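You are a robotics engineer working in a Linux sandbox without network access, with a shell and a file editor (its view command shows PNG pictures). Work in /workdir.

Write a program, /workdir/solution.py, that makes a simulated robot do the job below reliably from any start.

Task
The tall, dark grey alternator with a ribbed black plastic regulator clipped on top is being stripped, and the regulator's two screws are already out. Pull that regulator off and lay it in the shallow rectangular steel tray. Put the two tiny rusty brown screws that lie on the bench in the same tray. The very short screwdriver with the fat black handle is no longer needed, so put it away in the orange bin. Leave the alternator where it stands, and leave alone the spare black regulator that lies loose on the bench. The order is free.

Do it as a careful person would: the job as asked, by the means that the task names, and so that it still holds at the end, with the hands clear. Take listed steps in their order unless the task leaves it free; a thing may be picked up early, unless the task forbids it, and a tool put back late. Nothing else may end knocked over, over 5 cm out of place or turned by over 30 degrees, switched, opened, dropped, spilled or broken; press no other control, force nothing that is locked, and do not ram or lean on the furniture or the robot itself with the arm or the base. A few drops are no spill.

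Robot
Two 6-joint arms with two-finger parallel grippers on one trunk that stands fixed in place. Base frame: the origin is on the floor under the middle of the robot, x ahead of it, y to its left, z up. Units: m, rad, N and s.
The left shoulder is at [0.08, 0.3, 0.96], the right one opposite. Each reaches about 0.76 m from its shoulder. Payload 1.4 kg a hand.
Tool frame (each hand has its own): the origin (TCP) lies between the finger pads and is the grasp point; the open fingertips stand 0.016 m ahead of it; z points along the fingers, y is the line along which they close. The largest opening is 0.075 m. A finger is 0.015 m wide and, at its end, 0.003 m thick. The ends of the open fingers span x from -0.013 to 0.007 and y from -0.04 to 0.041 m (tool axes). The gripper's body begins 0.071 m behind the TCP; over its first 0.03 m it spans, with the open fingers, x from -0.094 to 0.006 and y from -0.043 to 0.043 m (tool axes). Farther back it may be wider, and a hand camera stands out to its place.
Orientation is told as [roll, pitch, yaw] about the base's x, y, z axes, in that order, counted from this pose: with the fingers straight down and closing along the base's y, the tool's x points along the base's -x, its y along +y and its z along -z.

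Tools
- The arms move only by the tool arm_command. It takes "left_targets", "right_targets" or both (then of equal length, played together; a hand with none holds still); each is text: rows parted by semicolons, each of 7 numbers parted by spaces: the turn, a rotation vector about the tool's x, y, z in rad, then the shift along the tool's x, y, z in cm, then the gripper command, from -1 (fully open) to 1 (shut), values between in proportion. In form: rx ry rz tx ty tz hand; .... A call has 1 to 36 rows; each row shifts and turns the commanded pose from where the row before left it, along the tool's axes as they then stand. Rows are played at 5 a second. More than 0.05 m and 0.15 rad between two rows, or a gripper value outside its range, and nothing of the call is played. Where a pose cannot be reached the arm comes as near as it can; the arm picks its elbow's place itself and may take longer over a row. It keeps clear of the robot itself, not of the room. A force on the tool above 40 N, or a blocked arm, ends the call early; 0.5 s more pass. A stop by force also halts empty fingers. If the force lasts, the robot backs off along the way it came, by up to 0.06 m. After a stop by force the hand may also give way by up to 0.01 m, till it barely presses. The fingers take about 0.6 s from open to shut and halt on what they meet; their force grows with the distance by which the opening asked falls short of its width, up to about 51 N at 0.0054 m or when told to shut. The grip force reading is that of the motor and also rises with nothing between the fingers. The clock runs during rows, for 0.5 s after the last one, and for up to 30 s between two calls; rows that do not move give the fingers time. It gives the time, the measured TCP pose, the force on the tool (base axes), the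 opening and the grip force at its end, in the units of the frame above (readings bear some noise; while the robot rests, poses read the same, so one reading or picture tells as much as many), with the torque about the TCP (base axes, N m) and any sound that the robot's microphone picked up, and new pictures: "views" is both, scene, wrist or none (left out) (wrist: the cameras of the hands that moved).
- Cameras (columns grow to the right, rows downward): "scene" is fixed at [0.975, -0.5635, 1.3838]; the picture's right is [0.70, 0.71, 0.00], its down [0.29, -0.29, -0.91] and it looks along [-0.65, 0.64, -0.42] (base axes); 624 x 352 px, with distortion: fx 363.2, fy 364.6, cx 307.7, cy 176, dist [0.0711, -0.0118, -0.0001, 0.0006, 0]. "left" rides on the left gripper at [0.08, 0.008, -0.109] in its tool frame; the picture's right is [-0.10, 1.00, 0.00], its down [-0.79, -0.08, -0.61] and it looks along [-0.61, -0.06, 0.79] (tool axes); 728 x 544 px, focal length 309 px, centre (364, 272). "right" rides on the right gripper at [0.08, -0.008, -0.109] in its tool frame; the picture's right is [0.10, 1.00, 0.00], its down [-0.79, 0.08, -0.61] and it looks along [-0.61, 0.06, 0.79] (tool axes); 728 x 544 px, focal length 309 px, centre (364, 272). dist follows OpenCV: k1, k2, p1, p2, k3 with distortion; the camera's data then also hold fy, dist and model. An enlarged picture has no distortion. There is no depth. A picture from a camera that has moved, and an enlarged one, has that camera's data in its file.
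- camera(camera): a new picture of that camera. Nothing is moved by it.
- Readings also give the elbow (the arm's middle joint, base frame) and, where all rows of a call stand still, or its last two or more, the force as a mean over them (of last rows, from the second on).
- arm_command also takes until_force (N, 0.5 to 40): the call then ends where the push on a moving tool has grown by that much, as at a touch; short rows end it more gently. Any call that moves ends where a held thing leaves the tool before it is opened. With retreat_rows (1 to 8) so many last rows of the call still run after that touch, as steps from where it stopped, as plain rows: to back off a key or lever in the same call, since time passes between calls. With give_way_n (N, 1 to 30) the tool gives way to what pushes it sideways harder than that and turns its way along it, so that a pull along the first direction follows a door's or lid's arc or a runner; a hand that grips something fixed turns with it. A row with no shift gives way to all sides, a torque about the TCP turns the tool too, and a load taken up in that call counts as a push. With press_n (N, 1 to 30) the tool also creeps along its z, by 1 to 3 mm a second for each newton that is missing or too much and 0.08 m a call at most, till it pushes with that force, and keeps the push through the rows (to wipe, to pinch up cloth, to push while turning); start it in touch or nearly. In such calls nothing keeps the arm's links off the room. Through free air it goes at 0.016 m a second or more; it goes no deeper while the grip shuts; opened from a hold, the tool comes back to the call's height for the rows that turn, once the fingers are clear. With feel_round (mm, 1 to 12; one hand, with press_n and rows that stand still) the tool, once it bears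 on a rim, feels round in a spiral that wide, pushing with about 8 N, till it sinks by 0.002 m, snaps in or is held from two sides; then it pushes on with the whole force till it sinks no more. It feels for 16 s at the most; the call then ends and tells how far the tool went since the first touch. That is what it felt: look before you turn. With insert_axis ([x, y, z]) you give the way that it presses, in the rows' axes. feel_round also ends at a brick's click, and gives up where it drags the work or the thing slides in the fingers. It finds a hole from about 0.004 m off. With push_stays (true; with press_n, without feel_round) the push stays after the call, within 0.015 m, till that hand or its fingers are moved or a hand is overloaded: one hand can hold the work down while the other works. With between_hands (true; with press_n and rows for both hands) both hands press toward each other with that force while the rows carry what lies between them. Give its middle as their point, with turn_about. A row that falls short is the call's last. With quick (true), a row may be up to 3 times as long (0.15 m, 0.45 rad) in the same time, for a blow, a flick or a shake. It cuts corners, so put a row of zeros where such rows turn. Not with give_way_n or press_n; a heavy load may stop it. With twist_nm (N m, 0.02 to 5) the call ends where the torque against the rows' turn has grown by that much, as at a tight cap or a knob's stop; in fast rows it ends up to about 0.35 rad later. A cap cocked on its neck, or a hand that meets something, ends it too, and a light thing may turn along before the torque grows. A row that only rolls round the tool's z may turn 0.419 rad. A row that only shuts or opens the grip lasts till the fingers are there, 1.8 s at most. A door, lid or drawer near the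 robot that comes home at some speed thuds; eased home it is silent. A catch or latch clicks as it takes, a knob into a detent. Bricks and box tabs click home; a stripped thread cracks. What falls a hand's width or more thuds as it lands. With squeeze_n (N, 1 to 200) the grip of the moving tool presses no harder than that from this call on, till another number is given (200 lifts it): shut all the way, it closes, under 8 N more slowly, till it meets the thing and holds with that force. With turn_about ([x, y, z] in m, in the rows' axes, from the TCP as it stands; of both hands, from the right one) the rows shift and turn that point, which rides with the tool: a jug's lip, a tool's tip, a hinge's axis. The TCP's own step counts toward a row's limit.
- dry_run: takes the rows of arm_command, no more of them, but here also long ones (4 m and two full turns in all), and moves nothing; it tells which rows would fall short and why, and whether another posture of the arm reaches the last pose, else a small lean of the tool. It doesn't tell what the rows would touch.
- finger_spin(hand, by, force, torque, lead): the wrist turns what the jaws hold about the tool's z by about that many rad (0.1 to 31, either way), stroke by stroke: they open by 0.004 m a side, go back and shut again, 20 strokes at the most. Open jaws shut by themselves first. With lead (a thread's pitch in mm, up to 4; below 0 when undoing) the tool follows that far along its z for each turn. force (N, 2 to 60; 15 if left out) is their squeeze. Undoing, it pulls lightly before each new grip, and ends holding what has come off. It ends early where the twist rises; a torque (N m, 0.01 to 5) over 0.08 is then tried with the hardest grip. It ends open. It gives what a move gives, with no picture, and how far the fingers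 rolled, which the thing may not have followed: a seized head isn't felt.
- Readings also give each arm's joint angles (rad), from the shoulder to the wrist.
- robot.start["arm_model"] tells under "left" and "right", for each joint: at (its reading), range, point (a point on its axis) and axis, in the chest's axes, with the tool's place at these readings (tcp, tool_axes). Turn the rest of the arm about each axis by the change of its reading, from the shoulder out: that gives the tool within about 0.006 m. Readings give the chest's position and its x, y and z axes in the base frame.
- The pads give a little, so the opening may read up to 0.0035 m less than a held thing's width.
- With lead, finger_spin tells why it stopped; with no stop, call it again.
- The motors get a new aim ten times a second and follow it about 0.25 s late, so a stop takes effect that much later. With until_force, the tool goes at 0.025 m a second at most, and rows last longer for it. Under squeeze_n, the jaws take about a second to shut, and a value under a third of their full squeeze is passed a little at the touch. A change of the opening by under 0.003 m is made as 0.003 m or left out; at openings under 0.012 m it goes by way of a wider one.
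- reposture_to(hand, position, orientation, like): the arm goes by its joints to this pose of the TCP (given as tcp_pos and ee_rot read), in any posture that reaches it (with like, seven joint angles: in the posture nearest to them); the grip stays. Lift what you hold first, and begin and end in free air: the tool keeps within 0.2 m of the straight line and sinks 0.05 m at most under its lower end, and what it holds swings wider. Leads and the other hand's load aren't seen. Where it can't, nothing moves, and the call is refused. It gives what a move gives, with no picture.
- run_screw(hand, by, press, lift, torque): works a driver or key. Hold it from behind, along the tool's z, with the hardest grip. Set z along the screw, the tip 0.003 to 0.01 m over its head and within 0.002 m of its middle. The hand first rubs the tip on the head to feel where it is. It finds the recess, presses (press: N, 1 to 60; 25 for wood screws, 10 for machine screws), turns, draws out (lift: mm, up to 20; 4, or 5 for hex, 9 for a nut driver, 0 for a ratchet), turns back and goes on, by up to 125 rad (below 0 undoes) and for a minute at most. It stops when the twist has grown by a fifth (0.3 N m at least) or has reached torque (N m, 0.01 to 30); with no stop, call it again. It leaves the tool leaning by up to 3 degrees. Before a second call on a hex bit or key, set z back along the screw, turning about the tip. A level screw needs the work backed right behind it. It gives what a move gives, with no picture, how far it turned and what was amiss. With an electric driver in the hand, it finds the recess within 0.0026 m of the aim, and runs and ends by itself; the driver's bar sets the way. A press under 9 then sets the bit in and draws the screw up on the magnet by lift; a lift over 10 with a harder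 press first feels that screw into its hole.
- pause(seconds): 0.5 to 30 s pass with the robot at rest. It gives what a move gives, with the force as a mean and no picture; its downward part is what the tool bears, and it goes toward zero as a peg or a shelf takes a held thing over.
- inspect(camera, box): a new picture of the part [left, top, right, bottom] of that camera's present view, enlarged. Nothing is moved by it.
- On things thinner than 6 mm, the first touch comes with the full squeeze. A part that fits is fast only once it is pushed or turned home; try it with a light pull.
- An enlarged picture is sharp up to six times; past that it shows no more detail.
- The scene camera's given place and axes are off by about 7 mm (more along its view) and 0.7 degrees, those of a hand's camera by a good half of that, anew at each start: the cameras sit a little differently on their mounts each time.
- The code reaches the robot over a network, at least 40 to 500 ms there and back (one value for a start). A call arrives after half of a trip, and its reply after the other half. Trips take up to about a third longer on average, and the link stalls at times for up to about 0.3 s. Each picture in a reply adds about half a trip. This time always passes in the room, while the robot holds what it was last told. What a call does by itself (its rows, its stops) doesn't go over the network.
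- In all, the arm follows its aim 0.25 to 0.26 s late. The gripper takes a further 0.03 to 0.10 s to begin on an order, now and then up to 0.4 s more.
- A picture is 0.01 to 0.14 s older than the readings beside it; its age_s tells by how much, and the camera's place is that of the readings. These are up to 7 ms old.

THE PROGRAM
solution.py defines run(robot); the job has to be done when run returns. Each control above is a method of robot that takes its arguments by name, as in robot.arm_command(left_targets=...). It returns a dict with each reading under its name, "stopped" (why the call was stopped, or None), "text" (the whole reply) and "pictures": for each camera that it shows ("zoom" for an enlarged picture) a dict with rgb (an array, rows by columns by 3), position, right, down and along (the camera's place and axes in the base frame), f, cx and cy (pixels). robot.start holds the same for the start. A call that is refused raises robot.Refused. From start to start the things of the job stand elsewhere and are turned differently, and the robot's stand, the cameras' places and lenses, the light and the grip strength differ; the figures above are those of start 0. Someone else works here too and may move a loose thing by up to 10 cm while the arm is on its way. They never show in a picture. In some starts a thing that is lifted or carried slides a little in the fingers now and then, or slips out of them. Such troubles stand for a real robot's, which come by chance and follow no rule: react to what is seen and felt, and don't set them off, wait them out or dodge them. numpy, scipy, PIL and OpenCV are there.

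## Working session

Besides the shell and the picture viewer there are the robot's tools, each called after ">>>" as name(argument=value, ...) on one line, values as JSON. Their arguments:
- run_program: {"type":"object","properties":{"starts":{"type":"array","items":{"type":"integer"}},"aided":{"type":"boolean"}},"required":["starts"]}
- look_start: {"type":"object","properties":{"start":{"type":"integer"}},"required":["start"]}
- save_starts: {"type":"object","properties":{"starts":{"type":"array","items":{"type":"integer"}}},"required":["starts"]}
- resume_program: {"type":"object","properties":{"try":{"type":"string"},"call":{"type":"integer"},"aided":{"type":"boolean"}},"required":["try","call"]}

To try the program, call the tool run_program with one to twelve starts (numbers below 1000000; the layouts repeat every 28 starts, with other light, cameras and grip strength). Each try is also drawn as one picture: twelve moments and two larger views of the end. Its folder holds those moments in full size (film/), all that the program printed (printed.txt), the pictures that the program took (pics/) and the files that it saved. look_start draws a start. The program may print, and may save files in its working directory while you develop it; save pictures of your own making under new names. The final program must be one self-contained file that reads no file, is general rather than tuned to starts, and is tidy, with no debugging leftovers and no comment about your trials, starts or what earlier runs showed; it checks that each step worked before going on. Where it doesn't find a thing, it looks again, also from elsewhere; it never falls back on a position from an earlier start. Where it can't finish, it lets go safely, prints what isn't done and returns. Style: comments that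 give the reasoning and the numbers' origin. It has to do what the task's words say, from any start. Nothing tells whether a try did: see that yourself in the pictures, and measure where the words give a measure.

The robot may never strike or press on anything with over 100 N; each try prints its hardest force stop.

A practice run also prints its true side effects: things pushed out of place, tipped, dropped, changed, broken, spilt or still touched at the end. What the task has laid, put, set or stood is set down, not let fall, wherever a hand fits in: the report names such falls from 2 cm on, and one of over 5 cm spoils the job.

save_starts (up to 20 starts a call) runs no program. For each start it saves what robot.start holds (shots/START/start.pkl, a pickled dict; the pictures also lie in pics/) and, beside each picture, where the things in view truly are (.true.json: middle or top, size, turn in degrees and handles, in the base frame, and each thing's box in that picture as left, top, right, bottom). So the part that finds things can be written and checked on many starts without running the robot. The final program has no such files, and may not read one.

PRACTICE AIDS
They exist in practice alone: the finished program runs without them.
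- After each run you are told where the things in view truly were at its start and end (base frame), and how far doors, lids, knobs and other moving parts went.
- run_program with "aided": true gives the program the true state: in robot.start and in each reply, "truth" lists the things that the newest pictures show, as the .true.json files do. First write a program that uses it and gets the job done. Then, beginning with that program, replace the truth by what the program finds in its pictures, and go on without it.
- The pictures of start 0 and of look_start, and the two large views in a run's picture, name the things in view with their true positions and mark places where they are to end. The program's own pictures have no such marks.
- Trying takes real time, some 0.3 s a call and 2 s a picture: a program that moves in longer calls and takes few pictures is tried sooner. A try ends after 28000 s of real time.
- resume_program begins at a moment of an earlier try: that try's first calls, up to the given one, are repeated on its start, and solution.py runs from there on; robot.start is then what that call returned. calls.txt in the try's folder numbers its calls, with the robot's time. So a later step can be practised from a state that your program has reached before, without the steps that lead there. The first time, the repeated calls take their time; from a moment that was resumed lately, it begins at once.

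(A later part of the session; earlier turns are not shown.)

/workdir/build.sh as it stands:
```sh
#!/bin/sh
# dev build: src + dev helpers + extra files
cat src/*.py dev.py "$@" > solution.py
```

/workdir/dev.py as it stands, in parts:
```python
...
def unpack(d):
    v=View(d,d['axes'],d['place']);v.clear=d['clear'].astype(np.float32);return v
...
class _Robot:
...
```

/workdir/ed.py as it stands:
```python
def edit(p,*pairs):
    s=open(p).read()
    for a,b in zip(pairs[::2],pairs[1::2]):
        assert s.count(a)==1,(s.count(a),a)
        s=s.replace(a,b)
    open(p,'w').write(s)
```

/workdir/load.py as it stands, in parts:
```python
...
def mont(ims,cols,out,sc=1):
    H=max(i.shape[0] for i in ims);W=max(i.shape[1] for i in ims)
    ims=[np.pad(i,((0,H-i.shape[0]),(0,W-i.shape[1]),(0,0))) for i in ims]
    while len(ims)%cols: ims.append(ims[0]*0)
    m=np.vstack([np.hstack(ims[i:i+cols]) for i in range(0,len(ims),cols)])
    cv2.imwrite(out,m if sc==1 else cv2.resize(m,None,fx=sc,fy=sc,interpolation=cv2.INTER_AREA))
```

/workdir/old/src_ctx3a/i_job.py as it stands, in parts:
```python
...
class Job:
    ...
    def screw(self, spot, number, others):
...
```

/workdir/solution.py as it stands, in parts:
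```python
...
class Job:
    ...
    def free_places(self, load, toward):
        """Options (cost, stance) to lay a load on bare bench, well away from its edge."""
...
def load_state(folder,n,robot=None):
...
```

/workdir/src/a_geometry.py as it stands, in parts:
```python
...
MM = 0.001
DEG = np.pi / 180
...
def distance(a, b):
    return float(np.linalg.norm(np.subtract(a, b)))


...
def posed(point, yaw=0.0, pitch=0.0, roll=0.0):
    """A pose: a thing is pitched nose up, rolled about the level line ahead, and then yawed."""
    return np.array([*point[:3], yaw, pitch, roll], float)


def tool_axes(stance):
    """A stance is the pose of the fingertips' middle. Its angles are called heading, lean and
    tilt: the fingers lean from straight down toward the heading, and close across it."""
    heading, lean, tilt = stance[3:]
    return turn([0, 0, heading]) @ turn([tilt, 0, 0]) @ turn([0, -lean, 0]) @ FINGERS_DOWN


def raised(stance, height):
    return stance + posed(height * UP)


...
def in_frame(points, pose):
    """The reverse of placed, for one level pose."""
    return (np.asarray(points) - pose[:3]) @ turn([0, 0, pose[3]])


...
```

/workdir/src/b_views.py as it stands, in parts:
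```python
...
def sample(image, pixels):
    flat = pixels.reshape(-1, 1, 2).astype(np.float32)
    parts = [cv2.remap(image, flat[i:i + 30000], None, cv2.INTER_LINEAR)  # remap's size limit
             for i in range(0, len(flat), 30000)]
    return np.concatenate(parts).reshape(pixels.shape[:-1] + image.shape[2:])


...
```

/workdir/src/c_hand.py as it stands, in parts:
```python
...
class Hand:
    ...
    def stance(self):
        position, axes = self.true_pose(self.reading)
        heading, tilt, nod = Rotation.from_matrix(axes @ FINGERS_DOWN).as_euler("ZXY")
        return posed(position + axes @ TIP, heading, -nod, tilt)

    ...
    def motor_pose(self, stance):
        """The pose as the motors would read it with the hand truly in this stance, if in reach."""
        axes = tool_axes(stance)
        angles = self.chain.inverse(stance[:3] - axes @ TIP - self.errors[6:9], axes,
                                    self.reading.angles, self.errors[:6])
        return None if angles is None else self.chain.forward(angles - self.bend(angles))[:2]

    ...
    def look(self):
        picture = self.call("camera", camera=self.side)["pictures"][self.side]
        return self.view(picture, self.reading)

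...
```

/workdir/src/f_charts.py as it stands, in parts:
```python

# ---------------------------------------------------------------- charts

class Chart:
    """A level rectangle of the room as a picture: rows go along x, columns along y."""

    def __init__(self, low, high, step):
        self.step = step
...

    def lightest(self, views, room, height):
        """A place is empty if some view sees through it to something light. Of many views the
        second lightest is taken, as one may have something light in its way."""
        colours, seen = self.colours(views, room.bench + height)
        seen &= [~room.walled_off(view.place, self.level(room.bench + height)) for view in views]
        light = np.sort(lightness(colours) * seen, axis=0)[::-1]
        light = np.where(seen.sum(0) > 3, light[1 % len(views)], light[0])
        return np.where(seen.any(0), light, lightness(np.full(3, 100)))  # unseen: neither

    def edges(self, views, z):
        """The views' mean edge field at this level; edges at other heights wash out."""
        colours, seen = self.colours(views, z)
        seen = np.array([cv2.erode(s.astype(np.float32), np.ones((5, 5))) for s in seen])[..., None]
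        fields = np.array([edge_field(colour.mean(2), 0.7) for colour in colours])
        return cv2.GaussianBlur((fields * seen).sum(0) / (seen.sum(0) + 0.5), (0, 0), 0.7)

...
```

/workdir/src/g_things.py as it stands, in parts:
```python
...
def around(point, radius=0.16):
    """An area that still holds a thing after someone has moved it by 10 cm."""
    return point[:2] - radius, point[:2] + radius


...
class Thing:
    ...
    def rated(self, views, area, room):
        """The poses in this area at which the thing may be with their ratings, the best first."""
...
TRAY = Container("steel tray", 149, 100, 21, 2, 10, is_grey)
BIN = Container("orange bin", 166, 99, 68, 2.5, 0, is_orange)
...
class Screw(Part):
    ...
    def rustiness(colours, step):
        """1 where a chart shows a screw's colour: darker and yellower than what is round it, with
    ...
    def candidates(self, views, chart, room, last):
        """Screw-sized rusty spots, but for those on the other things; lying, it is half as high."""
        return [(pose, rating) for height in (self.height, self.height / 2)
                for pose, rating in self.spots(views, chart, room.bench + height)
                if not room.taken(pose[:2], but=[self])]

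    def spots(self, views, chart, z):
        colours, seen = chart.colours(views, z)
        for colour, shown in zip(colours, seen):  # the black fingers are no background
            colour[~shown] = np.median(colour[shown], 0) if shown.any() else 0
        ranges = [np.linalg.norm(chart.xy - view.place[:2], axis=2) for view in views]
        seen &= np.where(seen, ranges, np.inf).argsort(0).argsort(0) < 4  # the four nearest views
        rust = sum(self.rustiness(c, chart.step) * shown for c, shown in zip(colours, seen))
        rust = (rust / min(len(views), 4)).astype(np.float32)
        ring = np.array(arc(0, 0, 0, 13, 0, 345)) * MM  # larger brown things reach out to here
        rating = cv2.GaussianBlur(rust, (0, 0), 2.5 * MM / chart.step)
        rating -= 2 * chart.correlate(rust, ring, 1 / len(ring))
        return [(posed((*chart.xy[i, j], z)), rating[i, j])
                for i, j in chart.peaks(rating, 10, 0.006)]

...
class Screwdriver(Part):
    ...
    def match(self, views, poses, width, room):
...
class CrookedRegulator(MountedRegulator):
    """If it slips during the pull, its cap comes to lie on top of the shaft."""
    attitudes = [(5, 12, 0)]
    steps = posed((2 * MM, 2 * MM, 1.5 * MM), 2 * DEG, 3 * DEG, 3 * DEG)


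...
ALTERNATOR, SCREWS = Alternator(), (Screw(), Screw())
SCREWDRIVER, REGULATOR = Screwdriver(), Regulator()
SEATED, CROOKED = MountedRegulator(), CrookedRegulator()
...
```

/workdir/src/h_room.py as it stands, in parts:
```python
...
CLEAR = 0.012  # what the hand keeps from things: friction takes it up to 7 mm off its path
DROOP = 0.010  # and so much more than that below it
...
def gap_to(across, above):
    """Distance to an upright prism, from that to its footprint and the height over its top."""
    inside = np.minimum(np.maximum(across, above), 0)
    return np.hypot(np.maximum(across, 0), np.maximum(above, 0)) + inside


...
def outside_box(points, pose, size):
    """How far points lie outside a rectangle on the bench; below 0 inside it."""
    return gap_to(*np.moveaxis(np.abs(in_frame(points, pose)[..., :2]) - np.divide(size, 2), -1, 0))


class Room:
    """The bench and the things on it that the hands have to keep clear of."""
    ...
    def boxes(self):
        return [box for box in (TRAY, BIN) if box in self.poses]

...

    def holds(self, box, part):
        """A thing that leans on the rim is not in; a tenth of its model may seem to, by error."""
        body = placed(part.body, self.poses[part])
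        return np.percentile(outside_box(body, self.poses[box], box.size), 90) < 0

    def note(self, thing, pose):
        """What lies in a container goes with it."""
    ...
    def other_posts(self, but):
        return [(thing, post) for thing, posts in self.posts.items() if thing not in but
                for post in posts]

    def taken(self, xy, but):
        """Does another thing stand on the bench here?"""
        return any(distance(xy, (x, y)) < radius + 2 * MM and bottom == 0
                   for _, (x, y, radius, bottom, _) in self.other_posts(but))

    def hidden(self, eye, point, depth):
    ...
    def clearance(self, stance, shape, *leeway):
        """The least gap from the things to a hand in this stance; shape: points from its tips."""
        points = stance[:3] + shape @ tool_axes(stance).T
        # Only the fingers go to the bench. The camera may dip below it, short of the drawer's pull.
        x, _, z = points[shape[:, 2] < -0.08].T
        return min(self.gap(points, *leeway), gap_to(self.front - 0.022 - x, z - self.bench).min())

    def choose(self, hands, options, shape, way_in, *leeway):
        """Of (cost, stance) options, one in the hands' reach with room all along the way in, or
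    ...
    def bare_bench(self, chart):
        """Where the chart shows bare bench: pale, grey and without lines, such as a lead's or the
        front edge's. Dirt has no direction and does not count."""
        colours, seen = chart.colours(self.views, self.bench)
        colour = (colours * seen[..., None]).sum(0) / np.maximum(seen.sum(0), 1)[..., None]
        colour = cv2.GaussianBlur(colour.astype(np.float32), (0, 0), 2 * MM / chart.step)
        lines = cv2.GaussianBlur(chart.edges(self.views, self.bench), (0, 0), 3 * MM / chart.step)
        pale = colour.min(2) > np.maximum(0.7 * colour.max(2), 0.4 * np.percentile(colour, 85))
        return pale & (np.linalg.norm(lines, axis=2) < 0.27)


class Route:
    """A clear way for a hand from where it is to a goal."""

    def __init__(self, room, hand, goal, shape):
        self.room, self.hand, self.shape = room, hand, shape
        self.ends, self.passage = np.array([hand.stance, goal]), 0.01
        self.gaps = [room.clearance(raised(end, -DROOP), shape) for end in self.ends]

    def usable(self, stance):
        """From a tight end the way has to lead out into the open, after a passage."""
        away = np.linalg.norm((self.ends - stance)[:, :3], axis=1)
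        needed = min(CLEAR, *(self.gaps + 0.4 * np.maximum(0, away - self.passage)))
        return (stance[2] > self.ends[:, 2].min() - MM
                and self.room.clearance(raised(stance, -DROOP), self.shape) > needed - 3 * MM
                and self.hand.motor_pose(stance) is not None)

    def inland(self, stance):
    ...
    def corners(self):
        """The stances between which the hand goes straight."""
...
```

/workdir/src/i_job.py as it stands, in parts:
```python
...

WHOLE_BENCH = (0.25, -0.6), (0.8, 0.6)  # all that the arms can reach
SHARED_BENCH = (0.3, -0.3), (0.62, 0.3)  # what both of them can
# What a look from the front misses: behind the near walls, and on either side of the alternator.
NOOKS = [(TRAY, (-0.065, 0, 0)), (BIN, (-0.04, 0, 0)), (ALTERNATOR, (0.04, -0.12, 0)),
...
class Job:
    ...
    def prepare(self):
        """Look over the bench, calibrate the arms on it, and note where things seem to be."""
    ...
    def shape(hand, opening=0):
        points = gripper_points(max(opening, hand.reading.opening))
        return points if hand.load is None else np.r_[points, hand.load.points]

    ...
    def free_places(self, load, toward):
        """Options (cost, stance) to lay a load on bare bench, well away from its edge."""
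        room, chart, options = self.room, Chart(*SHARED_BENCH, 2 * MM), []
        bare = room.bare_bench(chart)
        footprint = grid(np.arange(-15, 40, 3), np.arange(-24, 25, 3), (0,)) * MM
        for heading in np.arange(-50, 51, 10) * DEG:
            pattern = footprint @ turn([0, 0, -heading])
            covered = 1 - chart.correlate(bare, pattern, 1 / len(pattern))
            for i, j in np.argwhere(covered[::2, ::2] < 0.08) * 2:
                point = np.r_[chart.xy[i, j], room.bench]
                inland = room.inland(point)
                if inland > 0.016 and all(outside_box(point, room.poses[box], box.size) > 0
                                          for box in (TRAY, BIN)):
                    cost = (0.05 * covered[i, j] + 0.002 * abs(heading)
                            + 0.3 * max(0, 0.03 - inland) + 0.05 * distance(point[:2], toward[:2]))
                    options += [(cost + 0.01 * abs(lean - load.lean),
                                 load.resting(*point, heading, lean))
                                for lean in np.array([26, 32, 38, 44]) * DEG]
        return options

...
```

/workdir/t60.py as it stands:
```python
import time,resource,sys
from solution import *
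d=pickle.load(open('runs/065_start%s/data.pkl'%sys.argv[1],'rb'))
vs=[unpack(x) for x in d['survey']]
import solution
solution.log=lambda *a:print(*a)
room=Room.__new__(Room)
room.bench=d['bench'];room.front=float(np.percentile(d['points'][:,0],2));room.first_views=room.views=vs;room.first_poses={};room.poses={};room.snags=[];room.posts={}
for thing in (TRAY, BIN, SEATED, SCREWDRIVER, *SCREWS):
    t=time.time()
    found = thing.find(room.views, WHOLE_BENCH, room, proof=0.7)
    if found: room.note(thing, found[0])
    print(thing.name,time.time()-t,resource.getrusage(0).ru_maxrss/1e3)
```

View /workdir/v/a.png

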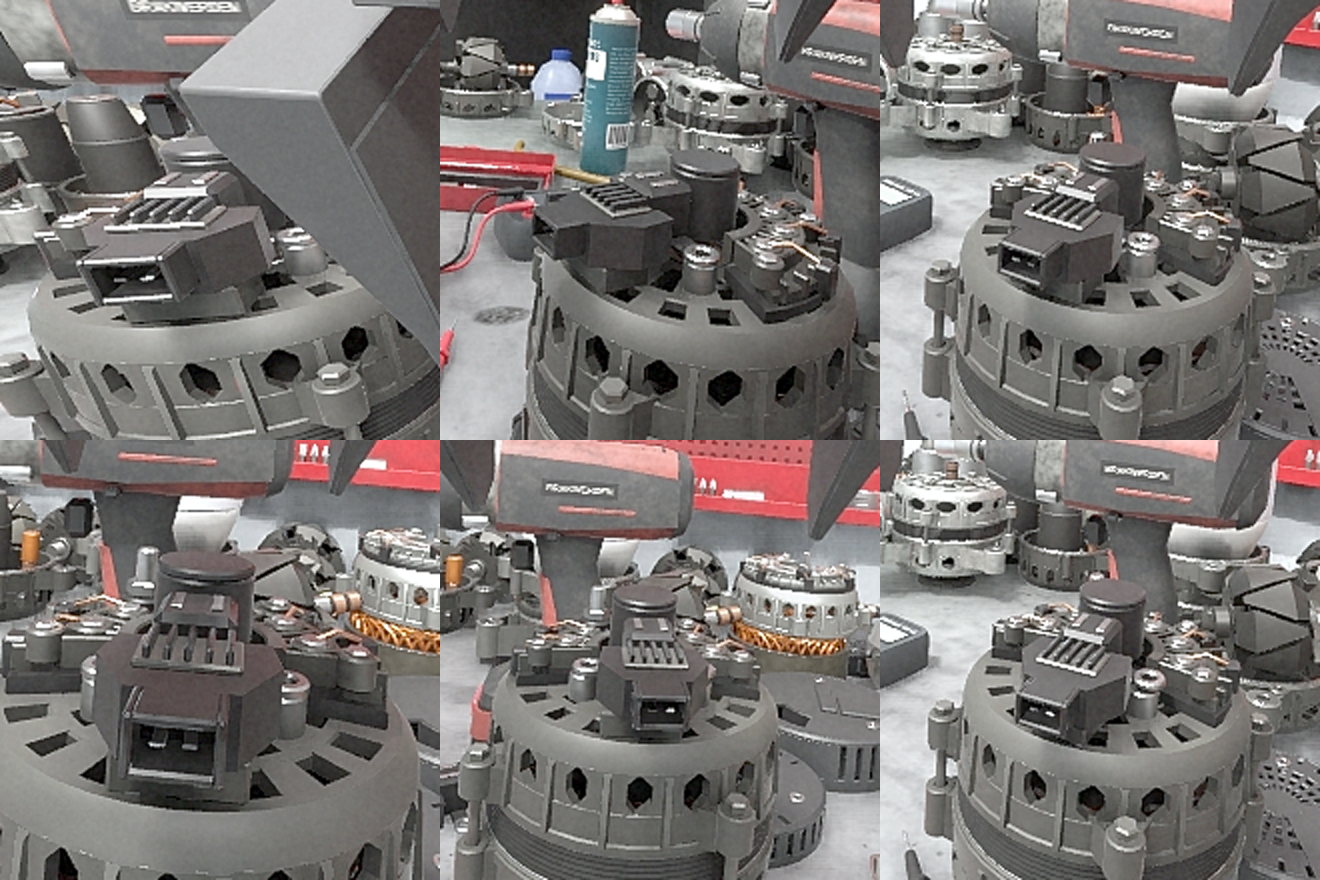

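```bash
cd /workdir && cp -r src old/src_ctx11a && cat ed.py && cat > e1.py <<'E'
from ed import edit
edit('src/g_things.py',
'''    """If it slips during the pull, its cap comes to lie on top of the shaft."""
    attitudes = [(5, 12, 0)]
''','''    """If it slips during the pull, it sinks back, or its cap comes to lie on top of the shaft."""
    attitudes = [(0, 0, 0), (6, 0, 0), (5, 12, 0)]
''',
'''        """Screw-sized rusty spots, but for those on the other things; lying, it is half as high."""
        return [(pose, rating) for height in (self.height, self.height / 2)
                for pose, rating in self.spots(views, chart, room.bench + height)
                if not room.taken(pose[:2], but=[self])]

    def spots(self, views, chart, z):
        colours, seen = chart.colours(views, z)
        for colour, shown in zip(colours, seen):  # the black fingers are no background
            colour[~shown] = np.median(colour[shown], 0) if shown.any() else 0
        ranges = [np.linalg.norm(chart.xy - view.place[:2], axis=2) for view in views]
        seen &= np.where(seen, ranges, np.inf).argsort(0).argsort(0) < 4  # the four nearest views
        rust = sum(self.rustiness(c, chart.step) * shown for c, shown in zip(colours, seen))
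        rust = (rust / min(len(views), 4)).astype(np.float32)
''','''        """Screw-sized rusty spots, but for those on the other things; lying, it is half as high.
        In the tray half the proof will do: its floor is clean, and its wall may hide the rest."""
        return [(pose, rating * (2 if outside_box(pose[:3], room.poses[TRAY], TRAY.size) < 0 else 1))
                for height in (self.height, self.height / 2)
                for pose, rating in self.spots(views, chart, room.bench + height)
                if not room.taken(pose[:3], but=[self])]

    def spots(self, views, chart, z):
        rust, ranges = np.zeros((2, len(views), *chart.xy.shape[:2]), np.float32)
        for i, view in enumerate(views):
            (colour,), (shown,) = chart.colours([view], z)
            ranges[i] = np.where(shown, np.linalg.norm(chart.xy - view.place[:2], axis=2), np.inf)
            if shown.any():
                colour[~shown] = np.median(colour[shown], 0)  # the black fingers are no background
                rust[i] = self.rustiness(colour, chart.step) * shown
        nearest = np.sort(ranges, 0)[:4]  # more views, from further off, would only blur it
        rust = (rust * (ranges <= nearest[-1])).sum(0) / len(nearest)
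''')
edit('src/h_room.py',
'''    def taken(self, xy, but):
        """Does another thing stand on the bench here?"""
        return any(distance(xy, (x, y)) < radius + 2 * MM and bottom == 0
                   for _, (x, y, radius, bottom, _) in self.other_posts(but))
''','''    def taken(self, point, but):
        """Does another thing stand on the bench here? A wall is 2 mm thick."""
        return (any(distance(point[:2], (x, y)) < radius + 2 * MM and bottom == 0
                    for _, (x, y, radius, bottom, _) in self.other_posts(but))
                or any(-5 * MM < outside_box(point, self.poses[box], box.size) < 2 * MM
                       for box in self.boxes()))
''')
E
python3 e1.py && ./build.sh && cat > reg.py <<'E'
# regression cases from logs: cases(pattern, name) -> (run, line no, views, room, logged entries)
exec(open('load.py').read())
import re,os
log=lambda *a:None
def entries(line):
    out=[]
    for m in re.finditer(r'(-?\d\.\d\d) \[([^\]]*)\] \[([^\]]*)\]',line):
        p=np.array(m[2].split(),float)/1e3;a=np.array(m[3].split(),float)*DEG
        out.append((float(m[1]),posed(p,*a)))
    return out
def cases(pat,name,kmin=2,kmax=9):
    for run in sorted(glob.glob('runs/'+pat)):
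        if not os.path.exists(run+'/data.pkl') or not os.path.exists(run+'/log.txt'): continue
        d=pickle.load(open(run+'/data.pkl','rb'))
        if not d.get('balanced'): continue
        room=Room.__new__(Room);vs=[unpack(x) for x in d['survey']]
        room.bench=d['bench'];room.front=float(np.percentile(d['points'][:,0],2));room.first_views=room.views=vs;room.first_poses={};room.poses={};room.snags=[];room.posts={}
        looks=[]
        for i,line in enumerate(open(run+'/log.txt'),1):
            m=re.match(r'\s+look(\d+)',line)
            if m: looks.append(m[1])
            m=re.match(r'  find ([a-z ]+) (\d+) ',line)
            if not m: continue
            k=int(m[2]);e=entries(line)
            if k==14 and e and not looks:
                t={'steel tray':TRAY,'orange bin':BIN,'regulator on the alternator':SEATED,'screwdriver':SCREWDRIVER}.get(m[1])
                if t and t not in room.first_poses:
                    room.first_poses[t]=e[0][1]
                    if t is not SCREWDRIVER: room.note(t,e[0][1])
            elif k==3 and e and e[0][0]>.4 and m[1] in('steel tray','orange bin'): room.note(TRAY if m[1][0]=='s' else BIN,e[0][1])
            if m[1]==name and kmin<=k<=kmax and looks:
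                yield run[5:],i,(lambda ns=looks[-k:]:[unpack(pickle.load(open(f'{run}/look{n}.pkl','rb'))) for n in ns]),room,e
E
cat > t65.py <<'E'
exec(open('reg.py').read())
for run,i,vs,room,e in cases('065_start128','regulator on the alternator'):
    t=time.time();r=CROOKED.rated(vs(),around(room.poses[SEATED]),room)
    print(run,i,[(round(a,2),(p[:3]*1e3).round(),(p[3:]/DEG).round()) for a,p in r[:3]],time.time()-t)
E
python3 t65.py; python3 t60.py 132 | tail -4; ls runs | sed 's/_start.*//' | uniq -c | tail -32 | tr '\n' ' '
```

```text
def edit(p,*pairs):
    s=open(p).read()
    for a,b in zip(pairs[::2],pairs[1::2]):
        assert s.count(a)==1,(s.count(a),a)
        s=s.replace(a,b)
    open(p,'w').write(s)
065_start128 408 [(np.float64(0.33), array([ 528.,   36., 1025.]), array([12., -1., -1.])), (np.float64(0.15), array([ 669.,  -20., 1033.]), array([-162.,    0.,   -1.])), (np.float64(0.11), array([ 629.,  125., 1032.]), array([33., 11.,  3.]))] 3.846179246902466
065_start128 442 [(np.float64(0.37), array([ 529.,   33., 1025.]), array([16.,  3., -1.])), (np.float64(0.12), array([ 677.,  -37., 1032.]), array([-179.,    1.,    7.])), (np.float64(0.11), array([ 522.,   26., 1028.]), array([12., -6., -5.]))] 3.755340576171875
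065_start128 598 [(np.float64(0.35), array([ 528.,   33., 1026.]), array([17.,  2., -1.])), (np.float64(0.12), array([ 521.,   26., 1029.]), array([13., -7., -3.])), (np.float64(0.11), array([ 658.,    8., 1031.]), array([-145.,    2.,    5.]))] 3.923248052597046
065_start128 805 [(np.float64(0.34), array([ 529.,   34., 1025.]), array([17.,  3., -0.])), (np.float64(0.12), array([ 629.,  144., 1030.]), array([27., 13., -7.])), (0.11, array([ 577.,  153., 1031.]), array([59., 11.,  1.]))] 3.88814640045166
065_start128 960 [(np.float64(0.34), array([ 528.,   33., 1026.]), array([17.,  2., -2.])), (np.float64(0.13), array([ 666.,  -22., 1033.]), array([-161.,    0.,   -1.])), (np.float64(0.11), array([ 587.,    7., 1034.]), array([35., 10., 16.]))] 3.757845878601074
  find screw 14 0.88 [455 -86 886] [0 0 0] | 0.87 [458 -86 882] [0 0 0] | 0.84 [ 458 -122  882] [0 0 0]
screw 4.771221876144409 508.368
  find screw 14 0.84 [ 458 -122  882] [0 0 0] | 0.77 [ 455 -123  886] [0 0 0] | 0.37 [ 510 -388  886] [0 0 0]
screw 4.8399927616119385 508.368
      1 034       1 035       1 036       1 037       1 038       1 039       1 040       1 041       1 042       1 043       4 044       1 045       1 046       4 047       1 048       1 049       1 050       1 051       1 052       1 053       1 054       1 055       6 056       8 057       1 058       1 059       1 060       1 061       1 062       1 063       1 064      10 065 
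```

```bash
cd /workdir && cat > e1.py <<'E'
from ed import edit
edit('src/g_things.py',
'''        return [(pose, rating * (2 if outside_box(pose[:3], room.poses[TRAY], TRAY.size) < 0 else 1))
''','''        return [(pose, rating * (2 if room.beside_boxes(pose) < 0 else 1))
''')
edit('src/h_room.py',
'''        return (any(distance(point[:2], (x, y)) < radius + 2 * MM and bottom == 0
                    for _, (x, y, radius, bottom, _) in self.other_posts(but))
                or any(-5 * MM < outside_box(point, self.poses[box], box.size) < 2 * MM
                       for box in self.boxes()))
''','''        return -5 * MM < self.beside_boxes(point) < 2 * MM or any(
            distance(point[:2], (x, y)) < radius + 2 * MM and bottom == 0
            for _, (x, y, radius, bottom, _) in self.other_posts(but))
''',
'''    def holds(self, box, part):
''','''    def beside_boxes(self, point):
        """How far a point is from the nearest container; below 0 inside one."""
        return min((outside_box(point[:3], self.poses[box], box.size) for box in self.boxes()),
                   default=1)

    def holds(self, box, part):
''')
edit('src/i_job.py',
'''                if inland > 0.016 and all(outside_box(point, room.poses[box], box.size) > 0
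                                          for box in (TRAY, BIN)):
''','''                if inland > 0.016 and room.beside_boxes(point) > 0:
''')
E
python3 e1.py && cat > exp_mem.py <<'E'

def run(robot):
    import resource
    job = Job(_Robot(robot))
    job.prepare()
    print('peak MB', resource.getrusage(0).ru_maxrss / 1e3)
E
./build.sh exp_mem.py; cat > t66.py <<'E'
exec(open('reg.py').read())
# screws: ratings inside the tray, true vs others
S=SCREWS[0]
for run,i,vs,room,e in cases(sys.argv[1],'screw',3,3):
    if not e or TRAY not in room.poses: continue
    if room.beside_boxes(e[0][1])>0.03: continue
    r=S.rated(vs(),around(room.poses[TRAY],.09),room);out=[]
    for a,p in r:
        if room.beside_boxes(p)<0 and all(distance(p[:2],q[:2])>.008 for _,q in out): out.append((a,p))
    print(run,i,' | '.join('%.2f %s'%(a,(in_frame(p[:3],room.poses[TRAY])[:2]*1e3).round()) for a,p in out[:4] if a>.25),flush=True)
E
timeout 500 python3 t66.py '065_*' > t66.txt; wc -l t66.txt; awk 'NR%2==0' t66.txt | cut -c1-140 | head -70
```

```text
94 t66.txt
065_start127 76 1.75 [-39. -13.]
065_start127 141 1.71 [-39. -13.] | 1.68 [-42.  22.]
065_start127 313 1.71 [-39. -13.] | 1.69 [-42.  22.]
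065_start127 415 1.66 [-40. -13.] | 1.66 [-44.  23.] | 0.53 [-12. -10.] | 0.33 [36. -6.]
065_start128 116 1.78 [-46. -16.]
065_start128 375 1.77 [-46.  21.] | 1.77 [-46. -16.] | 0.30 [-10.  45.]
065_start128 755 1.75 [-47. -15.] | 1.72 [-47.  22.]
065_start129 102 1.66 [-43. -15.]
065_start129 169 1.70 [-42. -16.] | 1.68 [-45.  19.]
065_start129 339 1.70 [-42. -16.] | 1.70 [-45.  19.]
065_start129 438 1.64 [-43. -16.] | 1.62 [-46.  19.]
065_start130 79 1.63 [-43. -14.]
065_start130 147 1.60 [-45.  21.] | 1.56 [-43. -14.]
065_start130 316 1.65 [-43. -13.] | 1.64 [-45.  22.]
065_start130 413 1.60 [-45.  21.] | 1.58 [-43. -14.] | 0.38 [42. -3.] | 0.31 [-15.  -9.]
065_start131 87 1.03 [-60.   1.]
065_start131 148 0.98 [-60.   0.]
065_start131 198 1.04 [-61.   0.]
065_start131 288 0.96 [-60.  -0.] | 0.25 [ 69. -45.]
065_start131 387 1.67 [-43. -13.] | 0.92 [-61.  -1.]
065_start131 546 1.75 [-43. -12.] | 0.96 [-60.  -0.]
065_start131 607 1.69 [-42. -12.] | 0.87 [-61.  -0.]
065_start131 657 1.66 [-43. -12.] | 0.95 [-61.   0.]
065_start131 733 1.69 [-42. -12.] | 0.87 [-60.  -0.]
065_start131 783 1.69 [-43. -13.] | 1.00 [-61.  -1.]
065_start131 884 1.72 [-42. -12.] | 0.91 [-59.   0.] | 0.42 [49. 13.] | 0.40 [-12.  -9.]
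065_start131 928 1.55 [-43. -14.] | 1.00 [-61.  -1.] | 0.56 [-17. -11.] | 0.30 [29. -9.]
065_start131 976 1.62 [-43. -12.] | 0.82 [-61.  -0.] | 0.47 [-16. -10.] | 0.37 [34. -6.]
065_start131 1026 1.74 [-42. -13.] | 0.90 [-60.  -0.] | 0.42 [-10. -14.] | 0.33 [49. -5.]
065_start131 1070 1.12 [-44. -14.] | 0.62 [-21. -10.] | 0.61 [-64.  -1.] | 0.35 [-21.   2.]
065_start131 1103 1.67 [-42. -11.] | 0.81 [-61.   1.] | 0.54 [-18.  -8.] | 0.32 [58.  7.]
065_start134 25 
065_start134 99 1.65 [-31. -16.]
065_start134 298 1.49 [-33. -15.] | 1.48 [-45.  19.]
065_start134 400 1.43 [-44.  19.] | 1.32 [-32. -15.] | 0.41 [28.  0.] | 0.29 [  5. -12.]
065_start135 24 
065_start135 94 1.68 [-39. -15.]
065_start135 563 1.59 [-33.  20.] | 1.56 [-41. -16.]
065_start135 666 1.55 [-39. -15.] | 1.47 [-32.  20.] | 0.30 [56. -9.]
065_start136 24 
065_start136 93 1.64 [-42. -13.]
065_start136 293 1.64 [-42.  22.] | 1.62 [-42. -14.]
065_start136 428 1.60 [-43.  22.] | 1.59 [-42. -14.]
065_start139 24 
065_start139 142 1.68 [-48.  19.] | 1.66 [-49. -16.]
065_start139 316 1.67 [-48.  20.] | 1.67 [-49. -15.]
065_start139 412 1.67 [-49. -15.] | 1.65 [-48.  20.] | 0.38 [ 41. -13.] | 0.34 [-14.  -9.]
```

>>> run_program(starts=[132])

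```text
start 132: the program ran to its end; ended at 38 s after 18 calls; force stops 0; side effects: none; picture: runs/066_start132/film.png
truly, at the start (base frame, m): worn regulator middle [0.548, 0.036, 1.022], turned -78.0 degrees; steel parts tray top [0.56, -0.125, 0.883], turned 0.0 degrees; regulator screw middle [0.457, -0.084, 0.886], turned 92.0 degrees; steel parts tray middle [0.56, -0.125, 0.891], turned 0.0 degrees; regulator screw middle [0.459, -0.119, 0.886], turned -88.0 degrees; stubby screwdriver middle [0.595, 0.237, 0.896], turned -90.0 degrees; orange parts bin middle [0.54, -0.25, 0.915], turned 0.0 degrees; red test lead middle [0.451, 0.185, 0.831]; red tool tin middle [0.521, 0.413, 0.892], turned -19.0 degrees; cross bit middle [0.513, 0.424, 0.89], turned -105.0 degrees; black test lead middle [0.451, 0.154, 0.806]; red test probe middle [0.484, 0.151, 0.885], turned -22.0 degrees; multimeter dial middle [0.603, 0.312, 0.915], turned to 0.0 degrees (shut -100.0, open 100.0); digital multimeter middle [0.612, 0.313, 0.901], turned -86.0 degrees; red tin lid middle [0.541, 0.469, 0.892], turned to 180.0 degrees (shut 0.0, open 180.0); black test probe middle [0.519, 0.089, 0.885], turned -26.0 degrees
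truly, at the end (base frame, m): worn regulator middle [0.548, 0.036, 1.022], turned -78.0 degrees; steel parts tray top [0.56, -0.125, 0.883], turned 0.0 degrees; regulator screw middle [0.457, -0.084, 0.886], turned 92.0 degrees; steel parts tray middle [0.56, -0.125, 0.891], turned 0.0 degrees; regulator screw middle [0.459, -0.119, 0.886], turned -88.0 degrees; stubby screwdriver middle [0.595, 0.237, 0.896], turned -90.0 degrees; orange parts bin middle [0.54, -0.25, 0.915], turned 0.0 degrees; red test probe middle [0.484, 0.151, 0.885], turned -22.0 degrees; red tool tin middle [0.521, 0.413, 0.892], turned -19.0 degrees; red test lead middle [0.451, 0.185, 0.831]; cross-peen hammer middle [0.51, -0.535, 0.894], turned -102.0 degrees; multimeter dial middle [0.603, 0.312, 0.915], turned to 0.0 degrees (shut -100.0, open 100.0); red tin lid middle [0.541, 0.469, 0.892], turned to 180.0 degrees (shut 0.0, open 180.0); digital multimeter middle [0.612, 0.313, 0.901], turned -86.0 degrees; black test lead middle [0.451, 0.154, 0.806]; black test probe middle [0.519, 0.089, 0.885], turned -26.0 degrees
truly, parts that move: multimeter dial turns from -100 (shut) to 100 (open) degrees: 0 at the start, 0 to 0 on the way, 0 at the end; red tin lid turns from 0 (shut) to 180 (open) degrees: 180 at the start, 180 to 180 on the way, 180 at the end; wrench socket turns from 0 (shut) to 360 (open) degrees: 0 at the start, 0 to 0 on the way, 0 at the end; wrench trigger slides from 0 (shut) to 7 (open) mm: -0 at the start, -0 to -0 on the way, -0 at the end; small bench drawer slides from 0 (shut) to 320 (open) mm: 0 at the start, 0 to 0 on the way, 0 at the end; wrench direction switch slides from -3 (shut) to 3 (open) mm: -3 at the start, -3 to -3 on the way, -3 at the end
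peak MB 521.184
```

```bash
cd /workdir && for d in runs/065_* runs/057_*; do echo $d $(stat -c %y $d/solution.py | cut -c12-19) $(stat -c %y $d/data.pkl | cut -c12-19) $(stat -c %y $d/log.txt | cut -c12-19); done; cat /sys/fs/cgroup/memory.events /sys/fs/cgroup/memory.peak /sys/fs/cgroup/memory.max 2>/dev/null; dmesg 2>/dev/null | grep -i -e oom -e kill | tail -3; df -h /workdir | tail -1
```

```text
runs/065_start127 23:18:54 23:20:22 23:33:35
runs/065_start128 23:18:54 23:20:37 00:34:33
runs/065_start129 23:20:25 23:22:20 23:34:57
runs/065_start130 23:19:40 23:21:27 23:35:25
runs/065_start131 23:18:51 23:20:22 23:56:00
runs/065_start132 23:19:37 23:21:22 23:21:41
runs/065_start134 23:18:54 23:20:30 23:34:05
runs/065_start135 23:20:25 23:22:23 23:44:58
runs/065_start136 23:19:39 23:21:26 23:36:01
runs/065_start139 23:19:37 23:21:22 23:35:18
runs/057_start119 22:01:28 22:03:21 22:22:05
runs/057_start120 22:01:28 22:03:16 22:16:44
runs/057_start121 22:01:28 22:03:22 22:19:57
runs/057_start122 22:00:39 22:02:05 22:16:26
runs/057_start123 22:00:43 22:02:22 22:39:53
runs/057_start124 22:00:42 22:02:13 22:16:55
runs/057_start125 22:00:42 22:02:24 22:18:10
runs/057_start126 22:01:24 22:03:18 22:17:49
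/dev/vda        252G   16G   66G  19% /
```

```bash
cd /workdir && cat > e1.py <<'E'
from ed import edit
edit('src/g_things.py',
'''        In the tray half the proof will do: its floor is clean, and its wall may hide the rest."""
        return [(pose, rating * (2 if room.beside_boxes(pose) < 0 else 1))
''','''        In the tray less proof will do: its floor is clean, and its wall may hide half of it."""
        return [(pose, rating * (1.6 if room.beside_boxes(pose) < 0 else 1))
''')
edit('src/f_charts.py',
'''    def lightest(self, views, room, height):
''','''    def paleness(self, views, z):
        """Near 1 where this level is as pale and grey as the bench, less where dark or coloured."""
        colours, seen = self.colours(views, z)
        colour = (colours * seen[..., None]).sum(0) / np.maximum(seen.sum(0), 1)[..., None]
        colour = cv2.GaussianBlur(colour.astype(np.float32), (0, 0), 2 * MM / self.step)
        return colour.min(2) / np.maximum(colour.max(2), 0.6 * np.percentile(colour, 85) + 1)

    def at(self, image, points):
        """What an image of the chart's size holds below these points."""
        return sample(image, (points[:, :2] - self.xy[0, 0])[:, ::-1] / self.step)

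    def lightest(self, views, room, height):
''',
'''# ---------------------------------------------------------------- charts
''','''# ---------------------------------------------------------------- charts

WHOLE_BENCH = (0.25, -0.6), (0.8, 0.6)  # all that the arms can reach
SHARED_BENCH = (0.3, -0.3), (0.62, 0.3)  # what both of them can

''')
edit('src/i_job.py','''WHOLE_BENCH = (0.25, -0.6), (0.8, 0.6)  # all that the arms can reach
SHARED_BENCH = (0.3, -0.3), (0.62, 0.3)  # what both of them can
''','')
edit('src/h_room.py',
'''        colours, seen = chart.colours(self.views, self.bench)
        colour = (colours * seen[..., None]).sum(0) / np.maximum(seen.sum(0), 1)[..., None]
        colour = cv2.GaussianBlur(colour.astype(np.float32), (0, 0), 2 * MM / chart.step)
        lines = cv2.GaussianBlur(chart.edges(self.views, self.bench), (0, 0), 3 * MM / chart.step)
        pale = colour.min(2) > np.maximum(0.7 * colour.max(2), 0.4 * np.percentile(colour, 85))
        return pale & (np.linalg.norm(lines, axis=2) < 0.27)
''','''        lines = cv2.GaussianBlur(chart.edges(self.views, self.bench), (0, 0), 3 * MM / chart.step)
        pale = chart.paleness(self.views, self.bench) > 0.7
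        return pale & (np.linalg.norm(lines, axis=2) < 0.27)

    @functools.cached_property
    def clutter(self):
        """A chart of the distance to whatever else lies about, if it is larger than a screw."""
        chart = Chart((self.front + 0.01, WHOLE_BENCH[0][1]), WHOLE_BENCH[1], 2 * MM)
        pale = (chart.paleness(self.first_views, self.bench + 0.005) > 0.85).astype(np.float32)
        free = cv2.GaussianBlur(pale, (0, 0), 0.006 / chart.step) > 0.6
        return chart, cv2.distanceTransform(free.astype(np.uint8), cv2.DIST_L2, 3) * chart.step

    def headroom(self, stance, shape):
        """The least gap to the clutter, which is taken to be as high as the meter's probes."""
        points, (chart, across) = stance[:3] + shape @ tool_axes(stance).T, self.clutter
        across = np.maximum(chart.at(across, points), chart.xy[0, 0, 0] - points[:, 0])
        return gap_to(across, points[:, 2] - self.bench - 0.017).min()
''',
'''        self.gaps = [room.clearance(raised(end, -DROOP), shape) for end in self.ends]

    def usable(self, stance):
        """From a tight end the way has to lead out into the open, after a passage."""
        away = np.linalg.norm((self.ends - stance)[:, :3], axis=1)
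        needed = min(CLEAR, *(self.gaps + 0.4 * np.maximum(0, away - self.passage)))
        return (stance[2] > self.ends[:, 2].min() - MM
                and self.room.clearance(raised(stance, -DROOP), self.shape) > needed - 3 * MM
                and self.hand.motor_pose(stance) is not None)
''','''        self.end_gaps = np.array([self.gaps(end) for end in self.ends])

    def gaps(self, stance):
        """To the things that are known, and to the clutter."""
        return [gap(raised(stance, -DROOP), self.shape)
                for gap in (self.room.clearance, self.room.headroom)]

    def usable(self, stance):
        """From a tight end the way has to lead out into the open, after a passage."""
        away = np.linalg.norm((self.ends - stance)[:, :3], axis=1, keepdims=True)
        needed = (self.end_gaps + 0.4 * np.maximum(0, away - self.passage)).min(0, initial=CLEAR)
        return (stance[2] > self.ends[:, 2].min() - MM and all(self.gaps(stance) > needed - 3 * MM)
                and self.hand.motor_pose(stance) is not None)
''')
E
python3 e1.py; ./build.sh; cat > t63.py <<'E'
exec(open('load.py').read())
ims=[]
for run in sys.argv[1:]:
    d=pickle.load(open(f'runs/{run}/data.pkl','rb'));vs=[unpack(x) for x in d['survey']]
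    room=Room(d['points'],vs) if 0 else Room.__new__(Room)
    room.bench=d['bench'];room.front=np.percentile(d['points'][:,0],2);room.first_views=vs
    chart,dist=room.clutter
    colours, seen = chart.colours(vs, room.bench+.004)
    colour = (colours * seen[..., None]).sum(0) / np.maximum(seen.sum(0), 1)[..., None]
    im=colour[...,::-1].astype(np.uint8).copy()
    im[dist==0]=im[dist==0]//2+np.uint8([0,100,100])
    ims+=[im[:110,150:500][::-1,::-1]]
mont(ims,4,'v/a.png',1.05)
E
python3 t63.py $(cd runs; ls -d 065_* 057_* 056_*)
```

```text
(no output)
```

View /workdir/v/a.png

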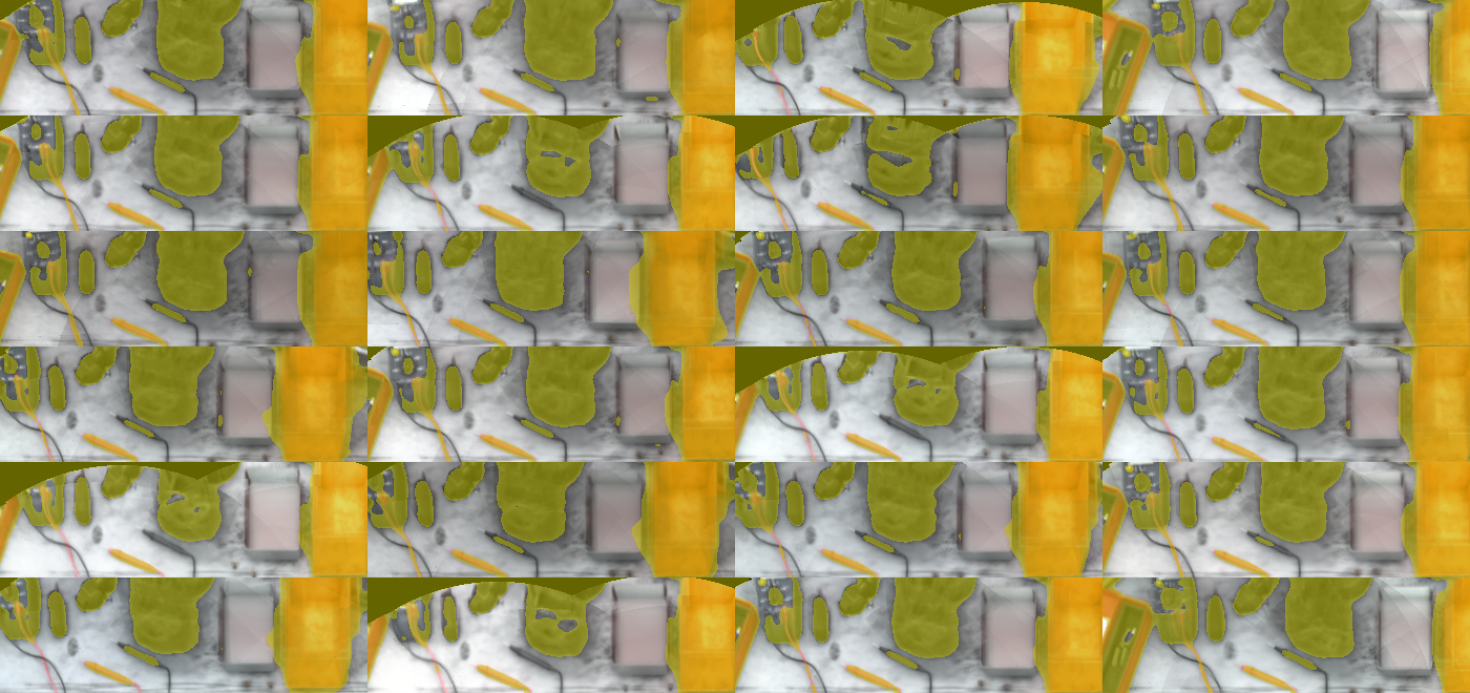

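```bash
cd /workdir && sed -i 's/0.6 \* np.percentile(colour, 85) + 1/0.66 * np.percentile(colour, 85) + 1/' src/f_charts.py && sed -i 's/chart.paleness(self.views, self.bench) > 0.7/chart.paleness(self.views, self.bench) > 0.65/; s/0.006 \/ chart.step) > 0.6$/0.006 \/ chart.step) > 0.62/' src/h_room.py && ./build.sh && python3 t63.py $(cd runs; ls -d 065_* 057_* 056_*) && cat > t67.py <<'E'
from solution import *
import solution,re,time,sys
solution.log=lambda *a:None
for run in sys.argv[1:]:
  for line in open(f'runs/{run}/log.txt'):
    m=re.match(r'STATE (\d+) picked screwdriver left',line)
    if not m: continue
    job=load_state('runs/'+run,int(m[1]));room=job.room;hand=job.hands[0]
    above=functools.partial(raised,height=.03)
    st,_=room.choose(job.hands,job.free_places(hand.load,room.poses[BIN]),job.shape(hand,.042),above)
    t=time.time();cs=Route(room,hand,above(st),job.shape(hand)).corners()
    print(run,'%.1fs'%(time.time()-t),' '.join('(%.0f %.0f h%.0f)'%((c[0]-room.front)*1e3,(c[1]-room.poses[SEATED][1])*1e3,(c[2]+(hand.load.body@tool_axes(c)[2]).min()-room.bench)*1e3) for c in [hand.stance]+cs))
    break
E
python3 t67.py 065_start139 065_start127 065_start129 065_start130 065_start134 065_start135 065_start136
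```

```text
065_start139 19.6s (139 207 h25) (125 170 h36) (37 110 h38) (33 101 h38) (4 29 h35) (13 21 h59) (2 -2 h55) (3 -12 h35) (14 -50 h36) (26 -72 h24) (27 -76 h30)
065_start127 4.0s (125 207 h24) (113 170 h32) (107 155 h32) (100 145 h36) (58 106 h37) (48 89 h37) (27 75 h34) (16 34 h34) (10 15 h31) (11 -17 h29) (11 -26 h45) (17 -33 h49) (18 -39 h49) (21 -61 h50) (27 -68 h46) (32 -73 h22) (33 -76 h30)
065_start129 11.3s (125 209 h27) (85 135 h39) (34 96 h35) (33 81 h35) (22 72 h35) (13 47 h35) (4 -13 h32) (7 -35 h32) (16 -38 h32) (19 -54 h32) (24 -64 h32) (32 -76 h30)
065_start130 16.7s (137 207 h19) (134 194 h22) (130 185 h30) (82 134 h39) (40 101 h37) (22 65 h36) (15 47 h37) (-1 -11 h41) (-0 -20 h33) (5 -28 h37) (21 -53 h35) (27 -71 h30) (29 -75 h30)
065_start134 6.1s (147 206 h24) (132 170 h31) (105 136 h36) (65 115 h37) (48 102 h37) (33 75 h38) (14 34 h35) (12 4 h35) (9 -1 h35) (5 -10 h35) (5 -19 h35) (26 -54 h36) (33 -74 h30)
065_start135 9.4s (142 206 h27) (91 127 h38) (67 115 h39) (39 111 h39) (35 102 h39) (4 -1 h36) (10 -23 h36) (24 -45 h36) (27 -61 h32) (29 -74 h30)
065_start136 6.1s (138 203 h18) (128 176 h30) (79 125 h39) (59 112 h36) (51 97 h36) (32 74 h35) (19 34 h33) (19 25 h33) (12 -19 h30) (16 -49 h33) (12 -49 h41) (20 -54 h50) (22 -62 h50) (22 -66 h30) (33 -78 h30)
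```

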